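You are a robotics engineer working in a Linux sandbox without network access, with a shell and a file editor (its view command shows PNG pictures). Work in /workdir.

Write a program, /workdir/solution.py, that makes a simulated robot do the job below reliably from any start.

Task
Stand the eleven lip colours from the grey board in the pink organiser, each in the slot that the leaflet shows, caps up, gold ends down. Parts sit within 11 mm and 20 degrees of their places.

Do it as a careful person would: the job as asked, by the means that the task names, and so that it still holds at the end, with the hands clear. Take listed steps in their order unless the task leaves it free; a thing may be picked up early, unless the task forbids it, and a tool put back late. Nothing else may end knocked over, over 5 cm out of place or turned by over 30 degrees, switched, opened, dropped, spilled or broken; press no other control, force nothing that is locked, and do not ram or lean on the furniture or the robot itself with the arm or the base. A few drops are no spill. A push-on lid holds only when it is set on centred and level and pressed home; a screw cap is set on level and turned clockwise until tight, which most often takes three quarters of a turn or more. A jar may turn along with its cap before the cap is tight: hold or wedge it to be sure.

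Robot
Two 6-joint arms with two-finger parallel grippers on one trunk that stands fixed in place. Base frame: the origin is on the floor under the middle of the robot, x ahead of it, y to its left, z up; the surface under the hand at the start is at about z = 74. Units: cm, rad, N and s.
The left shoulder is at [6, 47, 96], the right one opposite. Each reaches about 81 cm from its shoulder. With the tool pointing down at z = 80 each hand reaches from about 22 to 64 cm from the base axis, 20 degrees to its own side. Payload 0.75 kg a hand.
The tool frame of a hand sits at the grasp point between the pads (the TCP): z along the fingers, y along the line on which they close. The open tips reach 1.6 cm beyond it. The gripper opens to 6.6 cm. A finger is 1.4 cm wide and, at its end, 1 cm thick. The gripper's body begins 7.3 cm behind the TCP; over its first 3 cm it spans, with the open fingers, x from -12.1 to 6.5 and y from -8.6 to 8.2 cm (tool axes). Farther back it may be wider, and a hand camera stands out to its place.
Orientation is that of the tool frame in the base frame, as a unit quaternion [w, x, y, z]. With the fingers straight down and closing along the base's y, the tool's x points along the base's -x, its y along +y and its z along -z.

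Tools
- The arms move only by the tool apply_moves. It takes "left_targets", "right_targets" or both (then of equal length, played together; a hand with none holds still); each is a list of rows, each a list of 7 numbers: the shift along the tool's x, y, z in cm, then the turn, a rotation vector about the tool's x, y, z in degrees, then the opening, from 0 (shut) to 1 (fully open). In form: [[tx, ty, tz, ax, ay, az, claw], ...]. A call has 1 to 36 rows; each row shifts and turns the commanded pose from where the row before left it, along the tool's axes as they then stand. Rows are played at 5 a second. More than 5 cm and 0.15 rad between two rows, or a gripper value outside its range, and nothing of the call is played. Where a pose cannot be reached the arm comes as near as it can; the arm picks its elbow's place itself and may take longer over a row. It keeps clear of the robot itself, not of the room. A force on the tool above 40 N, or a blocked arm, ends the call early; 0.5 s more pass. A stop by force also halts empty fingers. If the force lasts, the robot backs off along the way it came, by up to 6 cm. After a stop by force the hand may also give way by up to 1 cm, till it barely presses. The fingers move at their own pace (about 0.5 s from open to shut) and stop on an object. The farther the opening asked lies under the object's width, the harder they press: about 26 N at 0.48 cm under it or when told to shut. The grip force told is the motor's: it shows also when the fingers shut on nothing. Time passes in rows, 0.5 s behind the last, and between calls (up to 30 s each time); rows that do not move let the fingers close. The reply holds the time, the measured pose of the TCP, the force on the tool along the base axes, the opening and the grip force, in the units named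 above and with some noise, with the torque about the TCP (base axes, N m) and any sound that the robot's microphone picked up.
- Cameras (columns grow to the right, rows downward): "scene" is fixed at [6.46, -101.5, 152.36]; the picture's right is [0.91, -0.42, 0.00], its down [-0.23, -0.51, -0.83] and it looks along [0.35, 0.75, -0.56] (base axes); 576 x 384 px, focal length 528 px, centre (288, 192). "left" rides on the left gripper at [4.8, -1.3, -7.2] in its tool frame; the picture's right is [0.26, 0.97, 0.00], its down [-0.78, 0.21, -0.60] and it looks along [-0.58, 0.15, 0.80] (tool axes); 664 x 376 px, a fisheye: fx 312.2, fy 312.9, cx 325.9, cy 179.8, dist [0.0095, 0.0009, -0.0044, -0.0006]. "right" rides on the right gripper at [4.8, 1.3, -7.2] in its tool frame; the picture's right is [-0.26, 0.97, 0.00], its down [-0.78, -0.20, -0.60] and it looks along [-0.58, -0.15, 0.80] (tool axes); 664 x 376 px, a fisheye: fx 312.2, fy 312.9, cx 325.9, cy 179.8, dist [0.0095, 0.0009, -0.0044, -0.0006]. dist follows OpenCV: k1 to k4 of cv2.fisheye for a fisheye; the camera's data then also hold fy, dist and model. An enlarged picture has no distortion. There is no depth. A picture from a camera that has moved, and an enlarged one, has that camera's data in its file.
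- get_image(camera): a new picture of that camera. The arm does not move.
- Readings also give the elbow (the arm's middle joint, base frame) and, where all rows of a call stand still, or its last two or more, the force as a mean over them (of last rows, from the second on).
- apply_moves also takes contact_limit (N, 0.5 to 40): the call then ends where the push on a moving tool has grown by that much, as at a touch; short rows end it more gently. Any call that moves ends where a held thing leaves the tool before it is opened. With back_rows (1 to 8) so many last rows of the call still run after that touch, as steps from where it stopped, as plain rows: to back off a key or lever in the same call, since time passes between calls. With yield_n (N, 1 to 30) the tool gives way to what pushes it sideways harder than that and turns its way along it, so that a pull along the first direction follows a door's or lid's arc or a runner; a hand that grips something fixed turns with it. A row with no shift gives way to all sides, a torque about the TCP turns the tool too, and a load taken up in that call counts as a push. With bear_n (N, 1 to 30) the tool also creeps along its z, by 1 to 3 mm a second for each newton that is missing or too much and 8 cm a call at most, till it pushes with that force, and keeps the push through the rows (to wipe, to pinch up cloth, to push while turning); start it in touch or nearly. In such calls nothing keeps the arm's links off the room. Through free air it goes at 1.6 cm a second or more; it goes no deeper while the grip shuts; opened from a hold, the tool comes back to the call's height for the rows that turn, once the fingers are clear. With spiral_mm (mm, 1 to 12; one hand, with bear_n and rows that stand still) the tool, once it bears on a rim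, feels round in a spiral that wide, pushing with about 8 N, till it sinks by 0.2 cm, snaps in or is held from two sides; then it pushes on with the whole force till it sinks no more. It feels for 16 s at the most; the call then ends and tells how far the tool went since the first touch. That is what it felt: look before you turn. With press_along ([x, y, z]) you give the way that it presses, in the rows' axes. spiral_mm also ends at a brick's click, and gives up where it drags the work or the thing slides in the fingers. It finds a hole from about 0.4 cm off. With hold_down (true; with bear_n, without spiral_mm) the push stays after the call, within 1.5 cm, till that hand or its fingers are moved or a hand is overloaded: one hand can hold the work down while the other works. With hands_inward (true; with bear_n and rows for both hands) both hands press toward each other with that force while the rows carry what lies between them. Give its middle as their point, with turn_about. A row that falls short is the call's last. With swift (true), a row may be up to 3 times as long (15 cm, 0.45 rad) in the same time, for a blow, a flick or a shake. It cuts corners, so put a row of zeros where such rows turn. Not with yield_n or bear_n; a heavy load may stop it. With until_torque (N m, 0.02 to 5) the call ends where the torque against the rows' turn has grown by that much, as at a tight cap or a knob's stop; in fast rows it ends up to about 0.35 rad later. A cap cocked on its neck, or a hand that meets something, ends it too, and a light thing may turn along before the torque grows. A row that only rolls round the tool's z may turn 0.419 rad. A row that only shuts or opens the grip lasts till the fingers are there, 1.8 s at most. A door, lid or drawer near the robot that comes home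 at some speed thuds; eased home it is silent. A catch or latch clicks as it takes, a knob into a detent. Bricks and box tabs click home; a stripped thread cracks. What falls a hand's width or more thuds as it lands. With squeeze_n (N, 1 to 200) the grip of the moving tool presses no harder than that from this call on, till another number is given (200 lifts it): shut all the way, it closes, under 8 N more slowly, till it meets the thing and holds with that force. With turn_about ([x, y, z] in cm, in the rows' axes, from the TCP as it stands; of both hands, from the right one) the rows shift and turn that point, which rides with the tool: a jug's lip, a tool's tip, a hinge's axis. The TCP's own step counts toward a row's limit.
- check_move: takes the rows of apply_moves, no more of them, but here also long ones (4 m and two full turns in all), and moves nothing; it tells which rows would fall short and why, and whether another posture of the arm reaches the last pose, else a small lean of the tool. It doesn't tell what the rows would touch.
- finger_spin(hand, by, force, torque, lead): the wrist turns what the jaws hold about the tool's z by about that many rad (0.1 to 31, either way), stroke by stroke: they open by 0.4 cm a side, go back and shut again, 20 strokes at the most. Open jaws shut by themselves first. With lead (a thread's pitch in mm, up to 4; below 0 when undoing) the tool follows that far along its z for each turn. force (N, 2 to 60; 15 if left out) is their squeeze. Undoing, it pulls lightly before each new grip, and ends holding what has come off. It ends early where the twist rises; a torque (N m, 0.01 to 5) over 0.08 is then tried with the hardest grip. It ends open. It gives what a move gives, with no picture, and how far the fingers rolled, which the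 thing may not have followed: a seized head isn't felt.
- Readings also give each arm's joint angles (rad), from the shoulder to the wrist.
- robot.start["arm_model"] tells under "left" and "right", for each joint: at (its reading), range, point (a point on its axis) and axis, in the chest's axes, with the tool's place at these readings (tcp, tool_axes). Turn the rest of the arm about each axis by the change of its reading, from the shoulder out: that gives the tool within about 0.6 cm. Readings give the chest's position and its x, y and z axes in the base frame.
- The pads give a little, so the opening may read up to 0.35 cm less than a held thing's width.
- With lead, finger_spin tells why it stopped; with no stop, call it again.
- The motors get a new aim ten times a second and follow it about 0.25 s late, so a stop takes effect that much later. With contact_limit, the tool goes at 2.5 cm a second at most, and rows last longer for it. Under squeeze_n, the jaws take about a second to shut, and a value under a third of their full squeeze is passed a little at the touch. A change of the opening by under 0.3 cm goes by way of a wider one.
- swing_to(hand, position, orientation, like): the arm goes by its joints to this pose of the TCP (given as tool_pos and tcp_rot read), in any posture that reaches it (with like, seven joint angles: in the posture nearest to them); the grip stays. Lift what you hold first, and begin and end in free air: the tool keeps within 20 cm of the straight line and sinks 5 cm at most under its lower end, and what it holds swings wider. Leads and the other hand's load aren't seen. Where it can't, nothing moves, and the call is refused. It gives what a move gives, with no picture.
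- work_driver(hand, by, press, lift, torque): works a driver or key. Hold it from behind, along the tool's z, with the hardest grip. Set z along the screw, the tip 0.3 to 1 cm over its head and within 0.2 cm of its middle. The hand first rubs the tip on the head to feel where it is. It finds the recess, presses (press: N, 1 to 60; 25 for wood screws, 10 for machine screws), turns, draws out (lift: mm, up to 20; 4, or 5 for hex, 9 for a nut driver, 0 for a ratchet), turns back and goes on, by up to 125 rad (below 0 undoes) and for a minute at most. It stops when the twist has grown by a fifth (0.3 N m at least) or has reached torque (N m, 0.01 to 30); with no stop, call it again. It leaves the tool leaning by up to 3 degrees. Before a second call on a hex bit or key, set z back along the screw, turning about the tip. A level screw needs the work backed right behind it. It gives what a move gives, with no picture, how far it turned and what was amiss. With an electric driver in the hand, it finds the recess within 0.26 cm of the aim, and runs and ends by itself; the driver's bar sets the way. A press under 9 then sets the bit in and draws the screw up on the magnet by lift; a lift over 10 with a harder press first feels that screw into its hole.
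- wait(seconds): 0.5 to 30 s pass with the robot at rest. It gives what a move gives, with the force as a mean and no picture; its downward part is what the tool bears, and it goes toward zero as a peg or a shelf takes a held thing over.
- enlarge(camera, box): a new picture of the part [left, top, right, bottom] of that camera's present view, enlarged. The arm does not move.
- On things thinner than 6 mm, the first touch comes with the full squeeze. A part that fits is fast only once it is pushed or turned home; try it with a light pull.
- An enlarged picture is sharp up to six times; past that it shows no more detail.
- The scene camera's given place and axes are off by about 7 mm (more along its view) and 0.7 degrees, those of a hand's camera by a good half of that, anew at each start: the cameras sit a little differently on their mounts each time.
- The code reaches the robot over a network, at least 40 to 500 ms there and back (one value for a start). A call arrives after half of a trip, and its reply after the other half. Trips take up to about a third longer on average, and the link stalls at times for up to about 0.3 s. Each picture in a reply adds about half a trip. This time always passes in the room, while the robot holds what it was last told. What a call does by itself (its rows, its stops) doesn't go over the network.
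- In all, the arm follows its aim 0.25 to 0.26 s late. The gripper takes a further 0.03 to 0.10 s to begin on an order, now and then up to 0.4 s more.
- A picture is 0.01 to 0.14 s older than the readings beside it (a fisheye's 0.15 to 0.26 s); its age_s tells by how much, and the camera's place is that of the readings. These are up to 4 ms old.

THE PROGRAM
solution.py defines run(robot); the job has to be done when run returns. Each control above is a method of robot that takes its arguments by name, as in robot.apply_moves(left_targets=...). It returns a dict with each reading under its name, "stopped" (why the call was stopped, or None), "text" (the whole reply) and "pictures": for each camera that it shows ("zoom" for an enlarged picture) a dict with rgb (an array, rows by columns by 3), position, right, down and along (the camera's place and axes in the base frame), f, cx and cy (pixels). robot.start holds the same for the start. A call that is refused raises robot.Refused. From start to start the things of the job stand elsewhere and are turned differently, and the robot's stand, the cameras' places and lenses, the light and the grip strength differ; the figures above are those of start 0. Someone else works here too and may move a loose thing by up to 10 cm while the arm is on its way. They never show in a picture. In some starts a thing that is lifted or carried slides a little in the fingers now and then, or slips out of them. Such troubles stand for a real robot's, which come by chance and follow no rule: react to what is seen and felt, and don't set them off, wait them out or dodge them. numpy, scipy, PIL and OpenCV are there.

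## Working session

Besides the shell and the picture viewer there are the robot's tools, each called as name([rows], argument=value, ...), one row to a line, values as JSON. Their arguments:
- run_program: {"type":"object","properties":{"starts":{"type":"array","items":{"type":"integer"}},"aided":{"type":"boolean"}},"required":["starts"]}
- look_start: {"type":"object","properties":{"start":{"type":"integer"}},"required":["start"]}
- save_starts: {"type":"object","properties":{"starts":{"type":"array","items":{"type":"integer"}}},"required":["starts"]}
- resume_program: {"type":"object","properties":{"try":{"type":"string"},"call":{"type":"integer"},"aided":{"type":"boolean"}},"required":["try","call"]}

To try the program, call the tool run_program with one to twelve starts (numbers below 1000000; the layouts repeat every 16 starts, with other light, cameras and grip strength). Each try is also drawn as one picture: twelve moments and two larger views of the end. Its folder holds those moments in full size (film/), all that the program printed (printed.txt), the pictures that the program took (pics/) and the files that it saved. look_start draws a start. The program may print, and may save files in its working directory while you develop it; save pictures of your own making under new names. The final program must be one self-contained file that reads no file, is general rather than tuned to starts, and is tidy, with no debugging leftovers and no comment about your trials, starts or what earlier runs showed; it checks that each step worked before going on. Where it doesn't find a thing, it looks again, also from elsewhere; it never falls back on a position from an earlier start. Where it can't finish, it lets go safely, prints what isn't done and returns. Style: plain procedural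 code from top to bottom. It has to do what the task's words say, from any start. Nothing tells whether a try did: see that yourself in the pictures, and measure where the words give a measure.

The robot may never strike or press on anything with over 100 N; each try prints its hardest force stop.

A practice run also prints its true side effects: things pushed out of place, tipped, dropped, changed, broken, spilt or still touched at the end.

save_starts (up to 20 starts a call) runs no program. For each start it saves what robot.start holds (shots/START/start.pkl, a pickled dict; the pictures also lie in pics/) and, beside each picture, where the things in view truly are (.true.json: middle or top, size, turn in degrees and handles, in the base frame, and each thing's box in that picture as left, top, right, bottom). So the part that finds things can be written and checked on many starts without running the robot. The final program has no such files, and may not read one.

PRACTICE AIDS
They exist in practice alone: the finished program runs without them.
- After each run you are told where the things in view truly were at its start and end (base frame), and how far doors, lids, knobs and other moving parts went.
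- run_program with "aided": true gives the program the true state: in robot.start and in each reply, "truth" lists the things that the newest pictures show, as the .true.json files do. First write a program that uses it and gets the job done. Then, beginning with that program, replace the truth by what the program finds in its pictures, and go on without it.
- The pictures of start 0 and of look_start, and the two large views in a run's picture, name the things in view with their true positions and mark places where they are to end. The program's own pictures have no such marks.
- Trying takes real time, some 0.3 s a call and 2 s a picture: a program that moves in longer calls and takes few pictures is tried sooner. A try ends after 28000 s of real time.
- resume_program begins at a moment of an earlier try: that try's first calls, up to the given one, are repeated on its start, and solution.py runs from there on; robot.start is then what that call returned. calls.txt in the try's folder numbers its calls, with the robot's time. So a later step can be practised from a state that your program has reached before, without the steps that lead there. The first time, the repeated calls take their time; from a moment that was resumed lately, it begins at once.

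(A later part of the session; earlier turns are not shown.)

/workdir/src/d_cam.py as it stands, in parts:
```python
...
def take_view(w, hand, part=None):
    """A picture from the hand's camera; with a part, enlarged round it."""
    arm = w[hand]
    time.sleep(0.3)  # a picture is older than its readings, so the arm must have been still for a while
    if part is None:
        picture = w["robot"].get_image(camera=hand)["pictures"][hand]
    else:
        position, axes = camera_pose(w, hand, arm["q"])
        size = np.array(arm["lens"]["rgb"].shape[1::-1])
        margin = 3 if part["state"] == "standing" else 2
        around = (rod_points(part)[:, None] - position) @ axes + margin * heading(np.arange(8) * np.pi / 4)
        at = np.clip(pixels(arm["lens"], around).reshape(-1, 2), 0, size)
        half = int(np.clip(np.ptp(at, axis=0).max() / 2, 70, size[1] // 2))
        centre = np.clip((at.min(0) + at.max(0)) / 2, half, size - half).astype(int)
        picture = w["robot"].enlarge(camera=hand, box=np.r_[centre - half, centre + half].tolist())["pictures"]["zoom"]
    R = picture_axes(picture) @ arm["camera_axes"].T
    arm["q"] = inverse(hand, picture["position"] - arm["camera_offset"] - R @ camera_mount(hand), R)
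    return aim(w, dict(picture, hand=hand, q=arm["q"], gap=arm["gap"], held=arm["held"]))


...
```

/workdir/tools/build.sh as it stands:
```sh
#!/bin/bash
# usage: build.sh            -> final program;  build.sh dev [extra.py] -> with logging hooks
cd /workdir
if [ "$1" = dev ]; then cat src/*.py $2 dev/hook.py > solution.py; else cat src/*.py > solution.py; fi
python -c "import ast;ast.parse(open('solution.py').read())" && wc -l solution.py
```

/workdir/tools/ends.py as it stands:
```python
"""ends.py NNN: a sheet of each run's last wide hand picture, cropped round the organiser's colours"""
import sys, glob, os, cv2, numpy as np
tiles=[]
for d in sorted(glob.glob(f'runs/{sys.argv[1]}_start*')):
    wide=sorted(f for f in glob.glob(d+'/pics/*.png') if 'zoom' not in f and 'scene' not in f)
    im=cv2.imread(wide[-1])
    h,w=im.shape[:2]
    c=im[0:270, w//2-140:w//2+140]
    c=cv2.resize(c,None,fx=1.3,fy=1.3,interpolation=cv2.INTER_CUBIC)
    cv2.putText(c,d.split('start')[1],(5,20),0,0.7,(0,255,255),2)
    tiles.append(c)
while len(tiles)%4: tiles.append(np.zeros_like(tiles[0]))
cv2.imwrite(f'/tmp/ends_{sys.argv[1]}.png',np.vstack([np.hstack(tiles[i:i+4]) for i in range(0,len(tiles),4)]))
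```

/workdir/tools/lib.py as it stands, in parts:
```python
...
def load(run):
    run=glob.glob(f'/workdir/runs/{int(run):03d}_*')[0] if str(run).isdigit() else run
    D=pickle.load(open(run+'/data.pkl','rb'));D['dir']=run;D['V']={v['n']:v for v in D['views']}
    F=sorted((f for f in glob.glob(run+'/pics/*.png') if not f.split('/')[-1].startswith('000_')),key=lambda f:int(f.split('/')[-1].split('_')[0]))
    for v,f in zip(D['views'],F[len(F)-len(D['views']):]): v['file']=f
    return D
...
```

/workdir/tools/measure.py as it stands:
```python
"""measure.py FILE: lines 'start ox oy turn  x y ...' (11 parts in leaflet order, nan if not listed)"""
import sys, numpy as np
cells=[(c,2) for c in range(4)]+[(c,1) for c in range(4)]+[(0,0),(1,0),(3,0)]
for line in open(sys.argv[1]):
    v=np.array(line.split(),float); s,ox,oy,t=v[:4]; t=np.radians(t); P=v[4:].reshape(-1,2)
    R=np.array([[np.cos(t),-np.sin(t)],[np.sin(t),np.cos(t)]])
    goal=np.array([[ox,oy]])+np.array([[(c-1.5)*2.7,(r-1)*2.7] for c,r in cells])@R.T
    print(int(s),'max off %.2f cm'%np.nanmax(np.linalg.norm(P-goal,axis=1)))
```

run_program(starts=[212,213,214,215,216,217,218,219,220,221,222,223], aided=false)

```text
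start 212: the program ran to its end; ended at 980 s after 468 calls; force stops 0; side effects: none; picture: runs/030_start212/film.png
truly, at the start (base frame, cm): pink stepped organiser middle [41.8, -0.5, 77.7], turned 133.0 degrees; red lip gloss middle [42.7, -21.1, 75.7], turned -98.0 degrees; yellow lip gloss middle [57.4, 20.1, 75.7], turned -85.0 degrees; purple lip gloss middle [43.3, 9.1, 75.7], turned 80.0 degrees; green lip gloss middle [56.1, -15.9, 75.7], turned 93.0 degrees; blue lip tint middle [55.0, -27.4, 75.7], turned -102.0 degrees; orange lip tint middle [43.4, 20.9, 75.7], turned -102.0 degrees; pink lip tint middle [57.3, 8.3, 75.7], turned -94.0 degrees; teal lip tint middle [41.7, -15.1, 75.7], turned -81.0 degrees; black lipstick middle [43.8, 14.9, 75.8], turned -87.0 degrees; white lipstick middle [40.8, -27.3, 75.8], turned 76.0 degrees; brown lipstick middle [57.0, 14.1, 75.8], turned 99.0 degrees; grey felt board middle [49.4, -3.4, 74.4], turned -92.0 degrees
truly, at the end (base frame, cm): pink stepped organiser middle [41.7, -0.4, 77.7], turned 134.0 degrees; red lip gloss middle [42.4, -5.2, 82.9], turned 33.0 degrees; yellow lip gloss middle [40.8, -3.1, 82.9], turned -106.0 degrees; purple lip gloss middle [38.6, -1.2, 82.9], turned -179.0 degrees; green lip gloss middle [36.9, 0.4, 82.9], turned -96.0 degrees; blue lip tint middle [44.4, -3.5, 80.8], turned -144.0 degrees; orange lip tint middle [42.5, -1.6, 80.8], turned -145.0 degrees; pink lip tint middle [40.6, 0.6, 80.8], turned 139.0 degrees; teal lip tint middle [38.6, 2.5, 80.8], turned 139.0 degrees; black lipstick middle [46.4, -1.4, 78.9], turned 163.0 degrees; white lipstick middle [44.6, 0.3, 78.9], turned 179.0 degrees; brown lipstick middle [40.9,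 4.5, 78.9], turned 144.0 degrees
All eleven lip colours stand in their slots.

start 213: the program ran to its end; ended at 1319 s after 512 calls; force stops 0; side effects: none; picture: runs/030_start213/film.png
truly, at the start (base frame, cm): pink stepped organiser middle [41.9, -1.2, 77.7], turned 32.0 degrees; red lip gloss middle [48.1, -20.2, 75.7], turned -94.0 degrees; yellow lip gloss middle [59.6, 22.1, 75.7], turned -81.0 degrees; purple lip gloss middle [46.4, 10.0, 75.7], turned 84.0 degrees; green lip gloss middle [61.1, -13.9, 75.7], turned 97.0 degrees; blue lip tint middle [60.9, -25.5, 75.7], turned -98.0 degrees; orange lip tint middle [45.6, 21.7, 75.7], turned -98.0 degrees; pink lip tint middle [60.4, 10.3, 75.7], turned -90.0 degrees; teal lip tint middle [46.7, -14.2, 75.7], turned -77.0 degrees; black lipstick middle [46.4, 15.8, 75.8], turned -83.0 degrees; white lipstick middle [46.7, -26.6, 75.8], turned 80.0 degrees; brown lipstick middle [59.6, 16.1, 75.8], turned 103.0 degrees; grey felt board middle [53.4, -2.0, 74.4], turned -88.0 degrees; white washing basket middle [62.5, 44.0, 78.5], turned 180.0 degrees; lilac t-shirt middle [64.8, 44.8, 78.8]
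truly, at the end (base frame, cm): pink stepped organiser middle [41.9, -1.1, 77.7], turned 32.0 degrees; red lip gloss middle [37.1, -0.9, 82.9], turned -8.0 degrees; yellow lip gloss middle [39.5, 0.6, 82.9], turned 46.0 degrees; purple lip gloss middle [41.7, 1.8, 82.9], turned -77.0 degrees; green lip gloss middle [44.1, 3.4, 82.9], turned 21.0 degrees; blue lip tint middle [38.3, -3.0, 80.8], turned -69.0 degrees; orange lip tint middle [41.0, -1.9, 80.8], turned 33.0 degrees; pink lip tint middle [43.0, -0.4, 80.8], turned 24.0 degrees; teal lip tint middle [45.5, 0.8, 80.8], turned 28.0 degrees; black lipstick middle [39.8, -5.4, 78.9], turned -8.0 degrees; white lipstick middle [42.1, -4.1, 78.9], turned 28.0 degrees; brown lipstick middle [46.7, -1.3, 78.9], turned 22.0 degrees
All eleven lip colours stand in their slots.

start 214: the program ran to its end; ended at 986 s after 438 calls; force stops 0; side effects: none; picture: runs/030_start214/film.png
truly, at the start (base frame, cm): pink stepped organiser middle [46.3, -10.7, 77.7], turned -149.0 degrees; red lip gloss middle [37.1, -31.0, 75.7], turned -93.0 degrees; yellow lip gloss middle [48.0, 11.4, 75.7], turned -80.0 degrees; purple lip gloss middle [35.0, -0.9, 75.7], turned 85.0 degrees; green lip gloss middle [50.0, -24.6, 75.7], turned 98.0 degrees; blue lip tint middle [50.0, -36.2, 75.7], turned -97.0 degrees; orange lip tint middle [34.0, 10.9, 75.7], turned -97.0 degrees; pink lip tint middle [49.0, -0.4, 75.7], turned -89.0 degrees; teal lip tint middle [35.6, -25.1, 75.7], turned -76.0 degrees; black lipstick middle [34.9, 4.9, 75.8], turned -82.0 degrees; white lipstick middle [35.8, -37.4, 75.8], turned 81.0 degrees; brown lipstick middle [48.1, 5.4, 75.8], turned 104.0 degrees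; grey felt board middle [42.2, -12.8, 74.4], turned -87.0 degrees
truly, at the end (base frame, cm): pink stepped organiser middle [46.6, -10.6, 77.7], turned -150.0 degrees; red lip gloss middle [51.5, -10.7, 82.9], turned -122.0 degrees; yellow lip gloss middle [49.2, -12.0, 82.9], turned 174.0 degrees; purple lip gloss middle [46.8, -13.6, 82.9], turned -134.0 degrees; green lip gloss middle [44.5, -14.9, 82.9], turned -112.0 degrees; blue lip tint middle [50.1, -8.4, 80.8], turned -158.0 degrees; orange lip tint middle [47.8, -10.1, 80.8], turned -158.0 degrees; pink lip tint middle [45.4, -11.4, 80.8], turned -153.0 degrees; teal lip tint middle [43.3, -12.6, 80.8], turned -143.0 degrees; black lipstick middle [48.6, -6.2, 78.9], turned -167.0 degrees; white lipstick middle [46.4, -7.5, 78.9], turned -118.0 degrees; brown lipstick middle [41.7, -10.2, 78.9], turned -138.0 degrees; lilac t-shirt middle [54.7, 34.8, 78.8]; white washing basket middle [52.5, 34.0, 78.5], turned -180.0 degrees
All eleven lip colours stand in their slots.

start 215: the program ran to its end; ended at 866 s after 452 calls; force stops 0; side effects: none; picture: runs/030_start215/film.png
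truly, at the start (base frame, cm): pink stepped organiser middle [48.5, -3.7, 77.7], turned -15.0 degrees; red lip gloss middle [45.5, -19.0, 75.7], turned -97.0 degrees; yellow lip gloss middle [59.1, 22.6, 75.7], turned -84.0 degrees; purple lip gloss middle [45.4, 11.2, 75.7], turned 81.0 degrees; green lip gloss middle [58.8, -13.4, 75.7], turned 94.0 degrees; blue lip tint middle [58.0, -25.0, 75.7], turned -101.0 degrees; orange lip tint middle [45.1, 23.0, 75.7], turned -101.0 degrees; pink lip tint middle [59.3, 10.8, 75.7], turned -93.0 degrees; teal lip tint middle [44.4, -13.0, 75.7], turned -80.0 degrees; black lipstick middle [45.6, 17.0, 75.8], turned -86.0 degrees; white lipstick middle [43.8, -25.3, 75.8], turned 77.0 degrees; brown lipstick middle [58.8, 16.6, 75.8], turned 100.0 degrees; grey felt board middle [51.8, -1.1, 74.4], turned -91.0 degrees; white washing basket middle [62.5, 44.0, 78.5], turned 180.0 degrees; lilac t-shirt middle [64.8, 44.8, 78.8]
truly, at the end (base frame, cm): pink stepped organiser middle [48.5, -3.7, 77.7], turned -15.0 degrees; red lip gloss middle [45.2, 0.2, 82.9], turned -65.0 degrees; yellow lip gloss middle [47.9, -0.6, 82.9], turned -76.0 degrees; purple lip gloss middle [50.5, -1.4, 82.9], turned -94.0 degrees; green lip gloss middle [53.2, -1.9, 82.9], turned -13.0 degrees; blue lip tint middle [44.6, -2.5, 80.8], turned -18.0 degrees; orange lip tint middle [47.2, -3.0, 80.8], turned -104.0 degrees; pink lip tint middle [49.6, -3.8, 80.8], turned -25.0 degrees; teal lip tint middle [52.2, -4.7, 80.8], turned -15.0 degrees; black lipstick middle [43.9, -5.1, 78.9], turned -95.0 degrees; white lipstick middle [46.4, -5.9, 78.9], turned 24.0 degrees; brown lipstick middle [51.7, -7.3, 78.9], turned -14.0 degrees
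All eleven lip colours stand in their slots.

start 216: the program ran to its end; ended at 1237 s after 497 calls; force stops 0; side effects: none; picture: runs/030_start216/film.png
truly, at the start (base frame, cm): pink stepped organiser middle [55.3, -12.6, 77.7], turned -4.0 degrees; red lip gloss middle [36.7, -30.2, 75.7], turned -99.0 degrees; yellow lip gloss middle [51.6, 11.0, 75.7], turned -86.0 degrees; purple lip gloss middle [37.5, 0.0, 75.7], turned 79.0 degrees; green lip gloss middle [50.2, -25.0, 75.7], turned 92.0 degrees; blue lip tint middle [49.1, -36.5, 75.7], turned -103.0 degrees; orange lip tint middle [37.6, 11.8, 75.7], turned -103.0 degrees; pink lip tint middle [51.4, -0.8, 75.7], turned -95.0 degrees; teal lip tint middle [35.8, -24.1, 75.7], turned -82.0 degrees; black lipstick middle [37.9, 5.8, 75.8], turned -88.0 degrees; white lipstick middle [34.9, -36.4, 75.8], turned 75.0 degrees; brown lipstick middle [51.1, 5.0, 75.8], turned 98.0 degrees; grey felt board middle [43.5, -12.5, 74.4], turned -93.0 degrees; lilac t-shirt middle [54.8, 34.8, 78.8]; white washing basket middle [52.5, 34.0, 78.5], turned 180.0 degrees; organiser leaflet middle [74.5, -22.2, 87.3], turned -89.0 degrees
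truly, at the end (base frame, cm): pink stepped organiser middle [55.3, -12.6, 77.7], turned -4.0 degrees; red lip gloss middle [51.5, -9.7, 82.9], turned -85.0 degrees; yellow lip gloss middle [54.2, -9.7, 82.9], turned -86.0 degrees; purple lip gloss middle [57.0, -9.8, 82.9], turned -25.0 degrees; green lip gloss middle [59.7, -10.0, 82.9], turned -177.0 degrees; blue lip tint middle [51.2, -12.3, 80.8], turned -4.0 degrees; orange lip tint middle [54.1, -12.2, 80.8], turned -94.0 degrees; pink lip tint middle [56.4, -12.7, 80.8], turned -2.0 degrees; teal lip tint middle [59.3, -12.7, 80.8], turned -5.0 degrees; black lipstick middle [51.1, -15.0, 78.9], turned -34.0 degrees; white lipstick middle [53.8, -15.3, 78.9], turned -5.0 degrees; brown lipstick middle [59.1, -15.7, 78.9], turned 7.0 degrees; lilac t-shirt middle [54.8, 34.8, 78.8]; white washing basket middle [52.5, 34.0, 78.5], turned 180.0 degrees
All eleven lip colours stand in their slots.

start 217: the program ran to its end; ended at 892 s after 421 calls; force stops 0; side effects: none; picture: runs/030_start217/film.png
truly, at the start (base frame, cm): pink stepped organiser middle [39.6, -12.3, 77.7], turned -24.0 degrees; red lip gloss middle [36.6, -32.3, 75.7], turned -99.0 degrees; yellow lip gloss middle [51.7, 8.8, 75.7], turned -86.0 degrees; purple lip gloss middle [37.5, -2.2, 75.7], turned 79.0 degrees; green lip gloss middle [50.1, -27.2, 75.7], turned 92.0 degrees; blue lip tint middle [48.9, -38.8, 75.7], turned -103.0 degrees; orange lip tint middle [37.7, 9.7, 75.7], turned -103.0 degrees; pink lip tint middle [51.5, -3.0, 75.7], turned -95.0 degrees; teal lip tint middle [35.7, -26.3, 75.7], turned -82.0 degrees; black lipstick middle [38.0, 3.6, 75.8], turned -88.0 degrees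; white lipstick middle [34.7, -38.6, 75.8], turned 75.0 degrees; brown lipstick middle [51.2, 2.8, 75.8], turned 98.0 degrees; grey felt board middle [43.5, -14.7, 74.4], turned -93.0 degrees; white washing basket middle [52.5, 34.0, 78.5], turned 180.0 degrees; lilac t-shirt middle [54.8, 34.8, 78.8]
truly, at the end (base frame, cm): pink stepped organiser middle [39.6, -12.2, 77.7], turned -24.0 degrees; red lip gloss middle [36.8, -8.1, 82.9], turned -14.0 degrees; yellow lip gloss middle [39.6, -9.2, 82.9], turned -113.0 degrees; purple lip gloss middle [41.9, -10.2, 82.9], turned 16.0 degrees; green lip gloss middle [44.1, -11.5, 82.9], turned 5.0 degrees; blue lip tint middle [35.8, -10.5, 80.8], turned -20.0 degrees; orange lip tint middle [38.4, -11.4, 80.8], turned -27.0 degrees; pink lip tint middle [40.9, -12.9, 80.8], turned -22.0 degrees; teal lip tint middle [43.4, -13.9, 80.8], turned 57.0 degrees; black lipstick middle [34.7, -13.1, 78.9], turned -16.0 degrees; white lipstick middle [37.2, -14.2, 78.9], turned 17.0 degrees; brown lipstick middle [42.1, -16.4, 78.9], turned -26.0 degrees; lilac t-shirt middle [54.8, 34.8, 78.8]; white washing basket middle [52.5, 34.0, 78.5], turned 180.0 degrees; grey felt board middle [43.5, -14.7, 74.4], turned -93.0 degrees
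All eleven lip colours stand in their slots.

start 218: the program ran to its end; ended at 1157 s after 479 calls; force stops 0; side effects: none; picture: runs/030_start218/film.png
truly, at the start (base frame, cm): pink stepped organiser middle [46.8, -9.8, 77.7], turned 87.0 degrees; red lip gloss middle [40.1, -26.9, 75.7], turned -95.0 degrees; yellow lip gloss middle [52.7, 15.0, 75.7], turned -82.0 degrees; purple lip gloss middle [39.2, 3.3, 75.7], turned 83.0 degrees; green lip gloss middle [53.2, -21.0, 75.7], turned 96.0 degrees; blue lip tint middle [52.8, -32.6, 75.7], turned -99.0 degrees; orange lip tint middle [38.7, 15.1, 75.7], turned -99.0 degrees; pink lip tint middle [53.2, 3.2, 75.7], turned -91.0 degrees; teal lip tint middle [38.8, -20.9, 75.7], turned -78.0 degrees; black lipstick middle [39.3, 9.1, 75.8], turned -84.0 degrees; white lipstick middle [38.6, -33.2, 75.8], turned 79.0 degrees; brown lipstick middle [52.5, 9.0, 75.8], turned 102.0 degrees; grey felt board middle [45.9, -8.8, 74.4], turned -89.0 degrees; white washing basket middle [57.5, 39.0, 78.5], turned -180.0 degrees; lilac t-shirt middle [59.7, 39.8, 78.8]
truly, at the end (base frame, cm): pink stepped organiser middle [46.8, -9.8, 77.7], turned 87.0 degrees; red lip gloss middle [43.8, -13.7, 82.9], turned 37.0 degrees; yellow lip gloss middle [43.9, -11.2, 82.9], turned 36.0 degrees; purple lip gloss middle [44.3, -8.2, 82.9], turned 26.0 degrees; green lip gloss middle [44.2, -5.7, 82.9], turned 27.0 degrees; blue lip tint middle [46.4, -13.8, 80.8], turned -2.0 degrees; orange lip tint middle [46.5, -10.9, 80.8], turned -3.0 degrees; pink lip tint middle [46.6, -8.4, 80.8], turned 2.0 degrees; teal lip tint middle [46.9, -5.8, 80.8], turned 177.0 degrees; black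 lipstick middle [49.2, -14.0, 78.9], turned 158.0 degrees; white lipstick middle [49.3, -11.3, 78.9], turned 22.0 degrees; brown lipstick middle [49.6, -6.0, 78.9], turned -180.0 degrees
All eleven lip colours stand in their slots.

start 219: the program ran to its end; ended at 998 s after 466 calls; force stops 1, the hardest at 42 N; side effects: none; picture: runs/030_start219/film.png
truly, at the start (base frame, cm): pink stepped organiser middle [40.7, 2.3, 77.7], turned -175.0 degrees; red lip gloss middle [46.4, -16.1, 75.7], turned -98.0 degrees; yellow lip gloss middle [61.0, 25.1, 75.7], turned -85.0 degrees; purple lip gloss middle [47.0, 14.1, 75.7], turned 80.0 degrees; green lip gloss middle [59.8, -10.9, 75.7], turned 93.0 degrees; blue lip tint middle [58.8, -22.4, 75.7], turned -102.0 degrees; orange lip tint middle [47.0, 25.9, 75.7], turned -102.0 degrees; pink lip tint middle [61.0, 13.3, 75.7], turned -94.0 degrees; teal lip tint middle [45.5, -10.1, 75.7], turned -81.0 degrees; black lipstick middle [47.4, 19.8, 75.8], turned -87.0 degrees; white lipstick middle [44.6, -22.4, 75.8], turned 76.0 degrees; brown lipstick middle [60.6, 19.1, 75.8], turned 99.0 degrees; grey felt board middle [53.1, 1.6, 74.4], turned -92.0 degrees; lilac t-shirt middle [64.8, 49.8, 78.8]; white washing basket middle [62.5, 49.0, 78.5], turned 180.0 degrees
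truly, at the end (base frame, cm): pink stepped organiser middle [40.7, 2.4, 77.7], turned -176.0 degrees; red lip gloss middle [45.0, -0.3, 82.9], turned -96.0 degrees; yellow lip gloss middle [42.3, -0.1, 82.9], turned -97.0 degrees; purple lip gloss middle [39.5, -0.6, 82.9], turned -124.0 degrees; green lip gloss middle [36.9, -0.5, 82.9], turned -64.0 degrees; blue lip tint middle [44.6, 2.7, 80.8], turned -175.0 degrees; orange lip tint middle [42.0, 2.3, 80.8], turned 2.0 degrees; pink lip tint middle [39.5, 2.0, 80.8], turned -177.0 degrees; teal lip tint middle [36.6, 2.0, 80.8], turned -177.0 degrees; black lipstick middle [44.6, 5.2, 78.9], turned 144.0 degrees; white lipstick middle [41.9, 5.2, 78.9], turned -175.0 degrees; brown lipstick middle [36.6, 4.7, 78.9], turned -175.0 degrees
All eleven lip colours stand in their slots.

start 220: the program ran to its end; ended at 926 s after 421 calls; force stops 0; side effects: none; picture: runs/030_start220/film.png
truly, at the start (base frame, cm): pink stepped organiser middle [51.2, -6.9, 77.7], turned 172.0 degrees; red lip gloss middle [38.0, -25.7, 75.7], turned -93.0 degrees; yellow lip gloss middle [49.1, 16.6, 75.7], turned -80.0 degrees; purple lip gloss middle [36.0, 4.4, 75.7], turned 85.0 degrees; green lip gloss middle [50.9, -19.3, 75.7], turned 98.0 degrees; blue lip tint middle [50.9, -31.0, 75.7], turned -97.0 degrees; orange lip tint middle [35.1, 16.2, 75.7], turned -97.0 degrees; pink lip tint middle [50.0, 4.8, 75.7], turned -89.0 degrees; teal lip tint middle [36.5, -19.8, 75.7], turned -76.0 degrees; black lipstick middle [36.0, 10.2, 75.8], turned -82.0 degrees; white lipstick middle [36.7, -32.1, 75.8], turned 81.0 degrees; brown lipstick middle [49.2, 10.6, 75.8], turned 104.0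 degrees; grey felt board middle [43.2, -7.5, 74.4], turned -87.0 degrees; organiser leaflet middle [78.0, -6.2, 87.3], turned -81.0 degrees; lilac t-shirt middle [54.7, 39.8, 78.8]; white washing basket middle [52.5, 39.0, 78.5], turned -180.0 degrees
truly, at the end (base frame, cm): pink stepped organiser middle [43.6, -7.1, 77.7], turned 172.0 degrees; red lip gloss middle [47.6, -10.1, 82.9], turned -115.0 degrees; yellow lip gloss middle [44.8, -10.0, 82.9], turned -127.0 degrees; purple lip gloss middle [42.1, -9.5, 82.9], turned -126.0 degrees; green lip gloss middle [39.4, -9.1, 82.9], turned -128.0 degrees; blue lip tint middle [47.6, -7.7, 80.8], turned 173.0 degrees; orange lip tint middle [44.9, -7.5, 80.8], turned 175.0 degrees; pink lip tint middle [42.3, -7.0, 80.8], turned 174.0 degrees; teal lip tint middle [39.4, -6.8, 80.8], turned -99.0 degrees; black lipstick middle [48.1, -4.9, 78.9], turned 171.0 degrees; white lipstick middle [45.2, -4.7, 78.9], turned -170.0 degrees; brown lipstick middle [39.9, -4.0, 78.9], turned 173.0 degrees; white washing basket middle [52.5, 39.0, 78.5], turned -180.0 degrees; lilac t-shirt middle [54.7, 39.8, 78.8]; folded lilac t-shirt middle [46.9, -58.4, 76.9], turned -89.0 degrees
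All eleven lip colours stand in their slots.

start 221: the program ran to its end; ended at 943 s after 460 calls; force stops 0; side effects: none; picture: runs/030_start221/film.png
truly, at the start (base frame, cm): pink stepped organiser middle [43.0, -7.9, 77.7], turned -21.0 degrees; red lip gloss middle [46.6, -27.3, 75.7], turned -97.0 degrees; yellow lip gloss middle [60.7, 14.1, 75.7], turned -84.0 degrees; purple lip gloss middle [46.8, 2.9, 75.7], turned 81.0 degrees; green lip gloss middle [60.0, -21.9, 75.7], turned 94.0 degrees; blue lip tint middle [59.1, -33.4, 75.7], turned -101.0 degrees; orange lip tint middle [46.7, 14.7, 75.7], turned -101.0 degrees; pink lip tint middle [60.8, 2.3, 75.7], turned -93.0 degrees; teal lip tint middle [45.6, -21.3, 75.7], turned -80.0 degrees; black lipstick middle [47.2, 8.7, 75.8], turned -86.0 degrees; white lipstick middle [44.9, -33.6, 75.8], turned 77.0 degrees; brown lipstick middle [60.4, 8.1, 75.8], turned 100.0 degrees; grey felt board middle [53.1, -9.5, 74.4], turned -91.0 degrees
truly, at the end (base frame, cm): pink stepped organiser middle [43.0, -7.9, 77.7], turned -21.0 degrees; red lip gloss middle [40.0, -3.7, 82.9], turned -11.0 degrees; yellow lip gloss middle [42.7, -4.8, 82.9], turned -1.0 degrees; purple lip gloss middle [45.3, -5.9, 82.9], turned -111.0 degrees; green lip gloss middle [47.7, -6.8, 82.9], turned 29.0 degrees; blue lip tint middle [39.2, -6.4, 80.8], turned -112.0 degrees; orange lip tint middle [41.8, -7.5, 80.8], turned -16.0 degrees; pink lip tint middle [44.4, -8.2, 80.8], turned -17.0 degrees; teal lip tint middle [46.5, -9.5, 80.8], turned -16.0 degrees; black lipstick middle [38.3, -9.0, 78.9], turned -11.0 degrees; white lipstick middle [40.7, -9.9, 78.9], turned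 19.0 degrees; brown lipstick middle [45.8, -12.0, 78.9], turned -11.0 degrees
All eleven lip colours stand in their slots.

start 222: the program ran to its end; ended at 941 s after 410 calls; force stops 0; side effects: none; picture: runs/030_start222/film.png
truly, at the start (base frame, cm): pink stepped organiser middle [39.0, -6.7, 77.7], turned -112.0 degrees; red lip gloss middle [40.6, -27.2, 75.7], turned -99.0 degrees; yellow lip gloss middle [55.9, 13.8, 75.7], turned -86.0 degrees; purple lip gloss middle [41.7, 3.0, 75.7], turned 79.0 degrees; green lip gloss middle [54.1, -22.1, 75.7], turned 92.0 degrees; blue lip tint middle [52.9, -33.7, 75.7], turned -103.0 degrees; orange lip tint middle [41.9, 14.8, 75.7], turned -103.0 degrees; pink lip tint middle [55.6, 2.0, 75.7], turned -95.0 degrees; teal lip tint middle [39.8, -21.2, 75.7], turned -82.0 degrees; black lipstick middle [42.2, 8.7, 75.8], turned -88.0 degrees; white lipstick middle [38.7, -33.4, 75.8], turned 75.0 degrees; brown lipstick middle [55.4, 7.8, 75.8], turned 98.0 degrees; grey felt board middle [47.6, -9.6, 74.4], turned -93.0 degrees; organiser leaflet middle [78.4, 1.2, 87.3], turned -92.0 degrees
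truly, at the end (base frame, cm): pink stepped organiser middle [39.1, -6.5, 77.7], turned -112.0 degrees; red lip gloss middle [43.2, -3.6, 82.9], turned -111.0 degrees; yellow lip gloss middle [42.0, -6.3, 82.9], turned -80.0 degrees; purple lip gloss middle [41.2, -8.7, 82.9], turned -74.0 degrees; green lip gloss middle [40.2, -11.3, 82.9], turned 168.0 degrees; blue lip tint middle [40.7, -2.7, 80.8], turned -108.0 degrees; orange lip tint middle [39.8, -5.5, 80.8], turned -112.0 degrees; pink lip tint middle [38.7, -7.7, 80.8], turned -122.0 degrees; teal lip tint middle [37.6, -10.2, 80.8], turned -112.0 degrees; black lipstick middle [38.3, -1.7, 78.9], turned -116.0 degrees; white lipstick middle [37.1, -4.3, 78.9], turned -76.0 degrees; brown lipstick middle [35.2, -9.3, 78.9], turned -120.0 degrees
All eleven lip colours stand in their slots.

start 223: the program ran to its end; ended at 927 s after 448 calls; force stops 0; side effects: none; picture: runs/030_start223/film.png
truly, at the start (base frame, cm): pink stepped organiser middle [39.6, 1.0, 77.7], turned -5.0 degrees; red lip gloss middle [41.2, -14.2, 75.7], turned -96.0 degrees; yellow lip gloss middle [54.0, 27.6, 75.7], turned -83.0 degrees; purple lip gloss middle [40.5, 16.0, 75.7], turned 82.0 degrees; green lip gloss middle [54.4, -8.3, 75.7], turned 95.0 degrees; blue lip tint middle [53.8, -20.0, 75.7], turned -100.0 degrees; orange lip tint middle [40.0, 27.8, 75.7], turned -100.0 degrees; pink lip tint middle [54.5, 15.9, 75.7], turned -92.0 degrees; teal lip tint middle [40.0, -8.2, 75.7], turned -79.0 degrees; black lipstick middle [40.7, 21.8, 75.8], turned -85.0 degrees; white lipstick middle [39.6, -20.5, 75.8], turned 78.0 degrees; brown lipstick middle [53.9, 21.6, 75.8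], turned 101.0 degrees; grey felt board middle [47.1, 3.8, 74.4], turned -90.0 degrees; white washing basket middle [57.5, 49.0, 78.5], turned -180.0 degrees; lilac t-shirt middle [59.7, 49.8, 78.8]
truly, at the end (base frame, cm): pink stepped organiser middle [39.6, 1.0, 77.7], turned -5.0 degrees; red lip gloss middle [35.8, 4.1, 82.9], turned -52.0 degrees; yellow lip gloss middle [38.5, 3.9, 82.9], turned -56.0 degrees; purple lip gloss middle [41.3, 3.6, 82.9], turned -73.0 degrees; green lip gloss middle [43.8, 3.4, 82.9], turned -6.0 degrees; blue lip tint middle [35.5, 1.6, 80.8], turned -96.0 degrees; orange lip tint middle [38.2, 1.3, 80.8], turned -13.0 degrees; pink lip tint middle [40.9, 1.0, 80.8], turned -3.0 degrees; teal lip tint middle [43.7, 0.9, 80.8], turned -4.0 degrees; black lipstick middle [35.2, -1.3, 78.9], turned 7.0 degrees; white lipstick middle [37.9, -1.6, 78.9], turned 33.0 degrees; brown lipstick middle [43.2, -2.1, 78.9], turned -6.0 degrees; folded lilac t-shirt middle [51.9, -48.4, 76.9], turned -89.0 degrees
All eleven lip colours stand in their slots.
```

```bash
cd /workdir
cat > /tmp/e030.txt <<'EOF'
212 41.7 -0.4 134 42.4 -5.2 40.8 -3.1 38.6 -1.2 36.9 0.4 44.4 -3.5 42.5 -1.6 40.6 0.6 38.6 2.5 46.4 -1.4 44.6 0.3 40.9 4.5
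213 41.9 -1.1 32 37.1 -0.9 39.5 0.6 41.7 1.8 44.1 3.4 38.3 -3.0 41.0 -1.9 43.0 -0.4 45.5 0.8 39.8 -5.4 42.1 -4.1 46.7 -1.3
214 46.6 -10.6 -150 51.5 -10.7 49.2 -12.0 46.8 -13.6 44.5 -14.9 50.1 -8.4 47.8 -10.1 45.4 -11.4 43.3 -12.6 48.6 -6.2 46.4 -7.5 41.7 -10.2
215 48.5 -3.7 -15 45.2 0.2 47.9 -0.6 50.5 -1.4 53.2 -1.9 44.6 -2.5 47.2 -3.0 49.6 -3.8 52.2 -4.7 43.9 -5.1 46.4 -5.9 51.7 -7.3
216 55.3 -12.6 -4 51.5 -9.7 54.2 -9.7 57.0 -9.8 59.7 -10.0 51.2 -12.3 54.1 -12.2 56.4 -12.7 59.3 -12.7 51.1 -15.0 53.8 -15.3 59.1 -15.7
217 39.6 -12.2 -24 36.8 -8.1 39.6 -9.2 41.9 -10.2 44.1 -11.5 35.8 -10.5 38.4 -11.4 40.9 -12.9 43.4 -13.9 34.7 -13.1 37.2 -14.2 42.1 -16.4
218 46.8 -9.8 87 43.8 -13.7 43.9 -11.2 44.3 -8.2 44.2 -5.7 46.4 -13.8 46.5 -10.9 46.6 -8.4 46.9 -5.8 49.2 -14.0 49.3 -11.3 49.6 -6.0
219 40.7 2.4 -176 45.0 -0.3 42.3 -0.1 39.5 -0.6 36.9 -0.5 44.6 2.7 42.0 2.3 39.5 2.0 36.6 2.0 44.6 5.2 41.9 5.2 36.6 4.7
220 43.6 -7.1 172 47.6 -10.1 44.8 -10.0 42.1 -9.5 39.4 -9.1 47.6 -7.7 44.9 -7.5 42.3 -7.0 39.4 -6.8 48.1 -4.9 45.2 -4.7 39.9 -4.0
221 43.0 -7.9 -21 40.0 -3.7 42.7 -4.8 45.3 -5.9 47.7 -6.8 39.2 -6.4 41.8 -7.5 44.4 -8.2 46.5 -9.5 38.3 -9.0 40.7 -9.9 45.8 -12.0
222 39.1 -6.5 -112 43.2 -3.6 42.0 -6.3 41.2 -8.7 40.2 -11.3 40.7 -2.7 39.8 -5.5 38.7 -7.7 37.6 -10.2 38.3 -1.7 37.1 -4.3 35.2 -9.3
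223 39.6 1.0 -5 35.8 4.1 38.5 3.9 41.3 3.6 43.8 3.4 35.5 1.6 38.2 1.3 40.9 1.0 43.7 0.9 35.2 -1.3 37.9 -1.6 43.2 -2.1
EOF
python tools/measure.py /tmp/e030.txt; python tools/ends.py 030
for d in runs/030_start*; do echo $d $(grep swing_to $d/calls.txt | tail -n +3 | awk '{print $1"@"$2}'); done; grep -v -E "^[0-9]+ [0-9.]+ s [a-z_]+$" runs/030_start219/calls.txt | head; cat runs/030_start219/pics/$(ls runs/030_start219/pics | grep json | sed -n 30p)
```

```text
212 max off 0.29 cm
213 max off 0.30 cm
214 max off 0.28 cm
215 max off 0.35 cm
216 max off 0.34 cm
217 max off 0.32 cm
218 max off 0.34 cm
219 max off 0.34 cm
220 max off 0.44 cm
221 max off 0.32 cm
222 max off 0.32 cm
223 max off 0.26 cm
runs/030_start212
runs/030_start213 139@389.4
runs/030_start214
runs/030_start215
runs/030_start216 299@762.1
runs/030_start217
runs/030_start218 356@885.8
runs/030_start219 227@499.1
runs/030_start220
runs/030_start221
runs/030_start222
runs/030_start223
{"position": [38.72, -1.56, 97.01], "right": [-0.1963, -0.9495, -0.2451], "down": [-0.7988, 0.2998, -0.5216], "along": [0.5687, 0.0933, -0.8172], "f": 728.9, "cx": 370.4, "cy": 375.8, "age_s": 0.217}
```

View /tmp/ends_030.png

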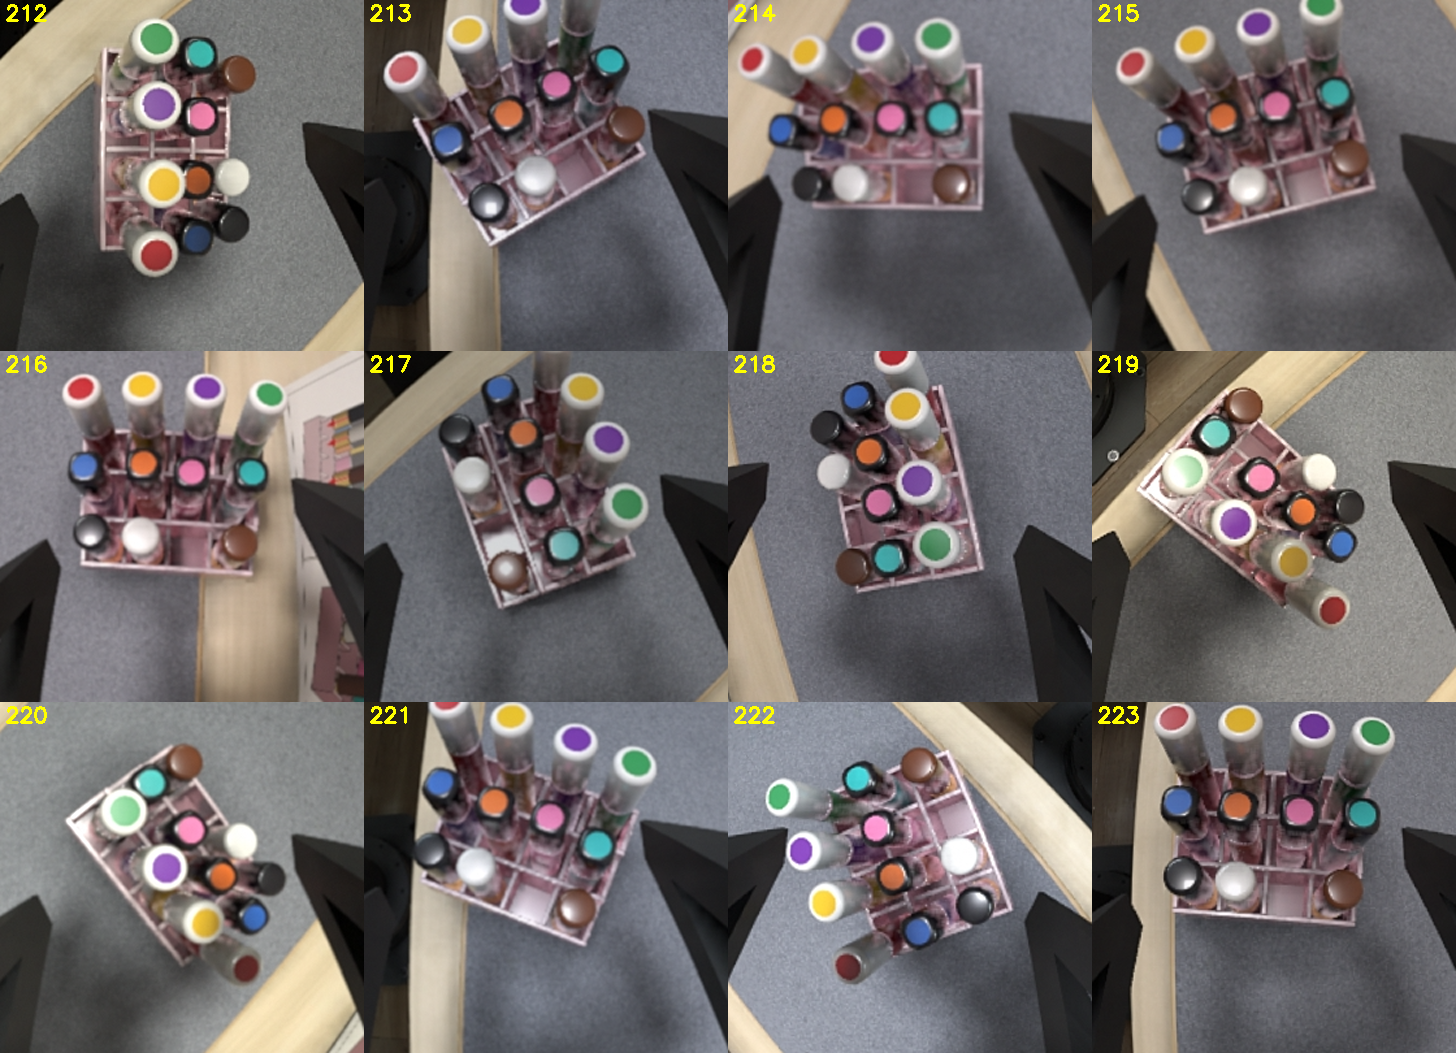

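View /workdir/runs/030_start220/film.png

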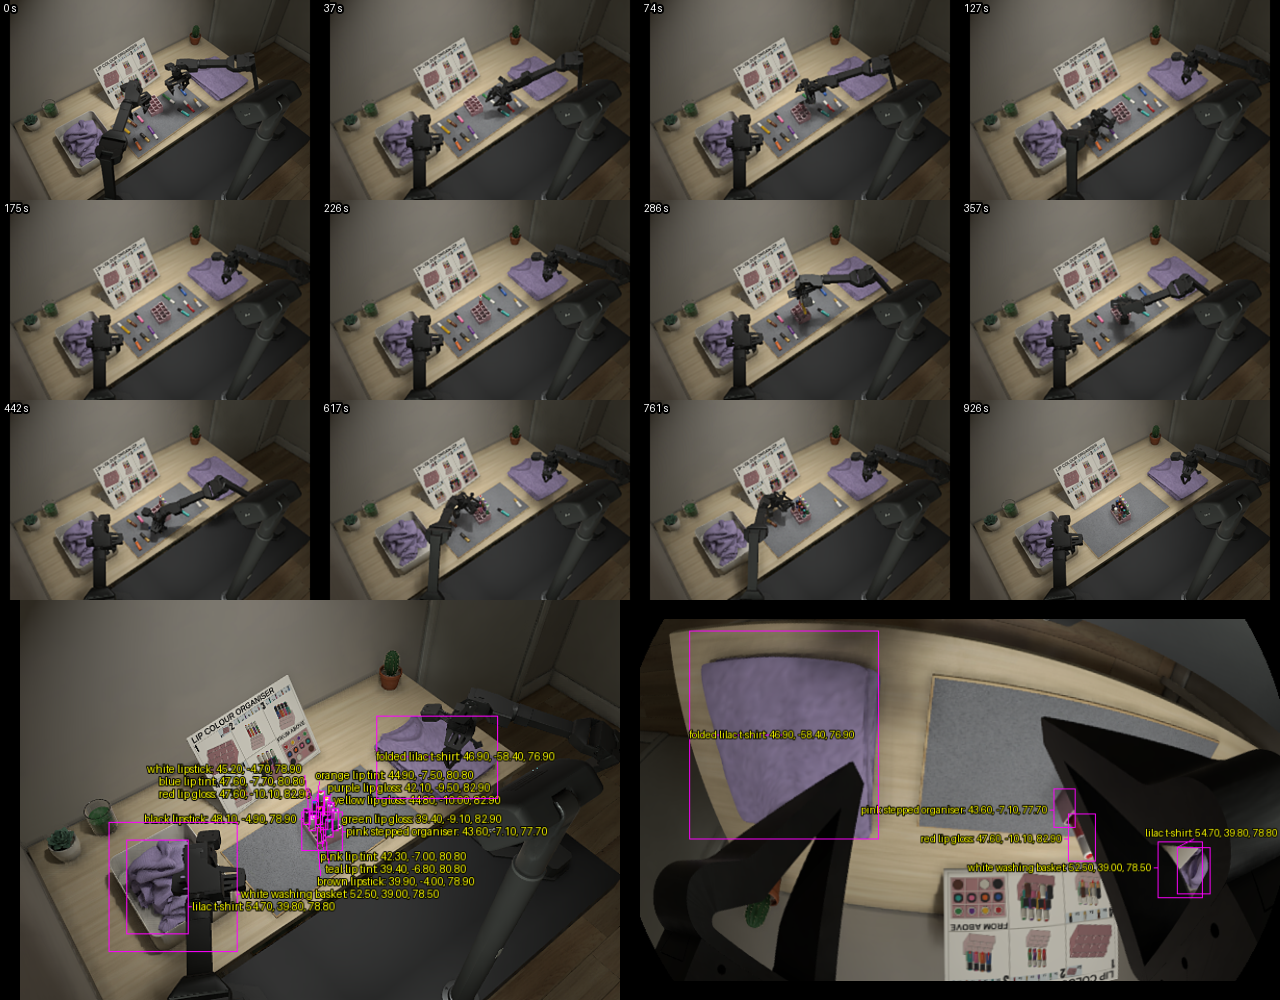

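```bash
cd /workdir && cat > tools/around.py <<'EOF'
"""around.py OUT RUNDIR:CALL[:before:after] ...: the pictures just before and after a call"""
import sys, glob, cv2, numpy as np, json
rows=[]
for arg in sys.argv[2:]:
    a=arg.split(':'); d,c=a[0],int(a[1]); nb,na=(int(a[2]),int(a[3])) if len(a)>2 else (2,3)
    calls=[l.split() for l in open(d+'/calls.txt')]
    shots=[int(l[0]) for l in calls if l[3] in ('get_image','enlarge')]
    files=sorted(glob.glob(d+'/pics/*.png'))
    files=files[len(files)-len(shots):]
    k=np.searchsorted(shots,c); t=[]
    for i in range(k-nb,k+na):
        im=cv2.imread(files[i]); s=min(300/im.shape[1],260/im.shape[0]); im=cv2.resize(im,None,fx=s,fy=s,interpolation=cv2.INTER_AREA)
        tile=np.zeros((260,300,3),np.uint8); tile[:im.shape[0],:im.shape[1]]=im
        cv2.putText(tile,f"{d[-3:]} call {shots[i]}",(5,250),0,0.6,(0,255,255) if shots[i]<c else (0,255,0),2); t.append(tile)
        print(d[-3:],shots[i],files[i].split('/')[-1],json.load(open(files[i][:-3]+'json'))['position'])
    rows.append(np.hstack(t))
cv2.imwrite(sys.argv[1],np.vstack(rows))
EOF
python tools/around.py /tmp/ar.png runs/030_start213:139 runs/030_start216:299 runs/030_start218:356 runs/030_start219:227; sed -n 212,240p runs/030_start219/calls.txt
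```

```text
213 116 144_zoom.png [58.97, 23.4, 89.76]
213 132 162_zoom.png [52.78, -9.79, 83.07]
213 143 174_left.png [51.8, 2.05, 100.48]
213 147 179_zoom.png [49.7, -13.18, 84.68]
213 154 186_right.png [37.12, -6.05, 102.89]
216 289 332_zoom.png [50.83, -15.92, 98.23]
216 292 335_zoom.png [59.5, -40.4, 85.57]
216 303 347_right.png [35.67, -31.84, 100.72]
216 306 350_zoom.png [60.22, -40.12, 85.55]
216 313 358_right.png [42.95, -12.78, 101.0]
218 346 392_zoom.png [48.67, -18.86, 95.49]
218 349 395_zoom.png [42.08, 5.73, 85.68]
218 359 405_left.png [50.37, 6.49, 99.14]
218 362 408_zoom.png [41.71, 5.07, 85.61]
218 369 416_left.png [46.8, -3.66, 102.09]
219 216 252_zoom.png [46.2, 4.72, 97.8]
219 219 255_zoom.png [46.71, 24.43, 89.31]
219 242 280_zoom.png [47.29, 17.43, 83.11]
219 245 284_left.png [54.77, 7.47, 99.75]
219 249 288_zoom.png [55.61, 8.74, 88.04]
212 465.2 s apply_moves
213 465.7 s enlarge
214 467.8 s apply_moves
215 469.9 s apply_moves
216 470.3 s enlarge
217 479.3 s apply_moves
218 480.6 s apply_moves
219 481.0 s enlarge
220 483.2 s apply_moves
221 484.8 s apply_moves
222 486.0 s apply_moves
223 487.0 s apply_moves
224 489.1 s apply_moves
225 496.3 s apply_moves
226 498.3 s apply_moves
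227 499.1 s swing_to
228 501.1 s apply_moves
229 509.0 s apply_moves
230 512.0 s apply_moves
231 513.5 s apply_moves
232 514.9 s apply_moves
233 516.2 s apply_moves
234 519.0 s apply_moves
235 521.0 s apply_moves
236 522.6 s apply_moves
237 524.1 s apply_moves
238 525.5 s apply_moves
239 527.4 s apply_moves
240 529.4 s apply_moves
```

View /tmp/ar.png

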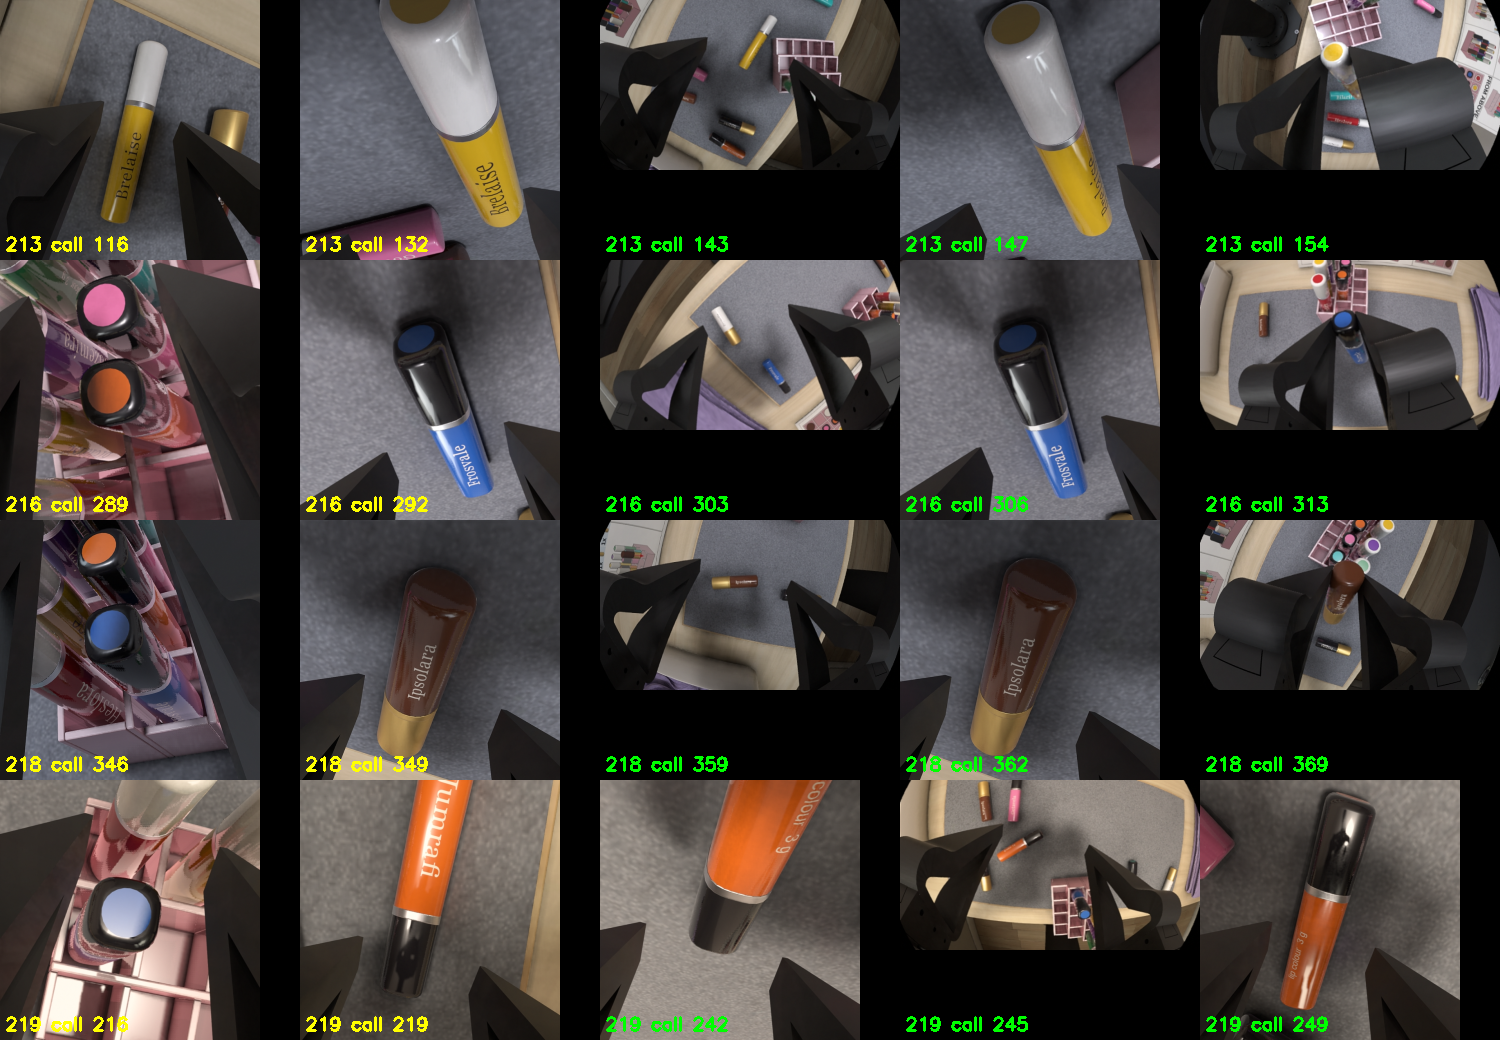

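```bash
cd /workdir && cp solution.py old/final_030.py && cat > solution.py <<'EOF'
def run(robot):
    s = robot.start
    print({k: s[k] for k in s if k.startswith("left_") or k.startswith("right_")})
    for cam in ("left", "right", "scene"):
        r = robot.get_image(camera=cam)
        t = r.get("truth")
        things = t["things"] if isinstance(t, dict) else t
        print(cam, [x for x in things if "orange" in x["name"]])
EOF
```

```text
(no output)
```

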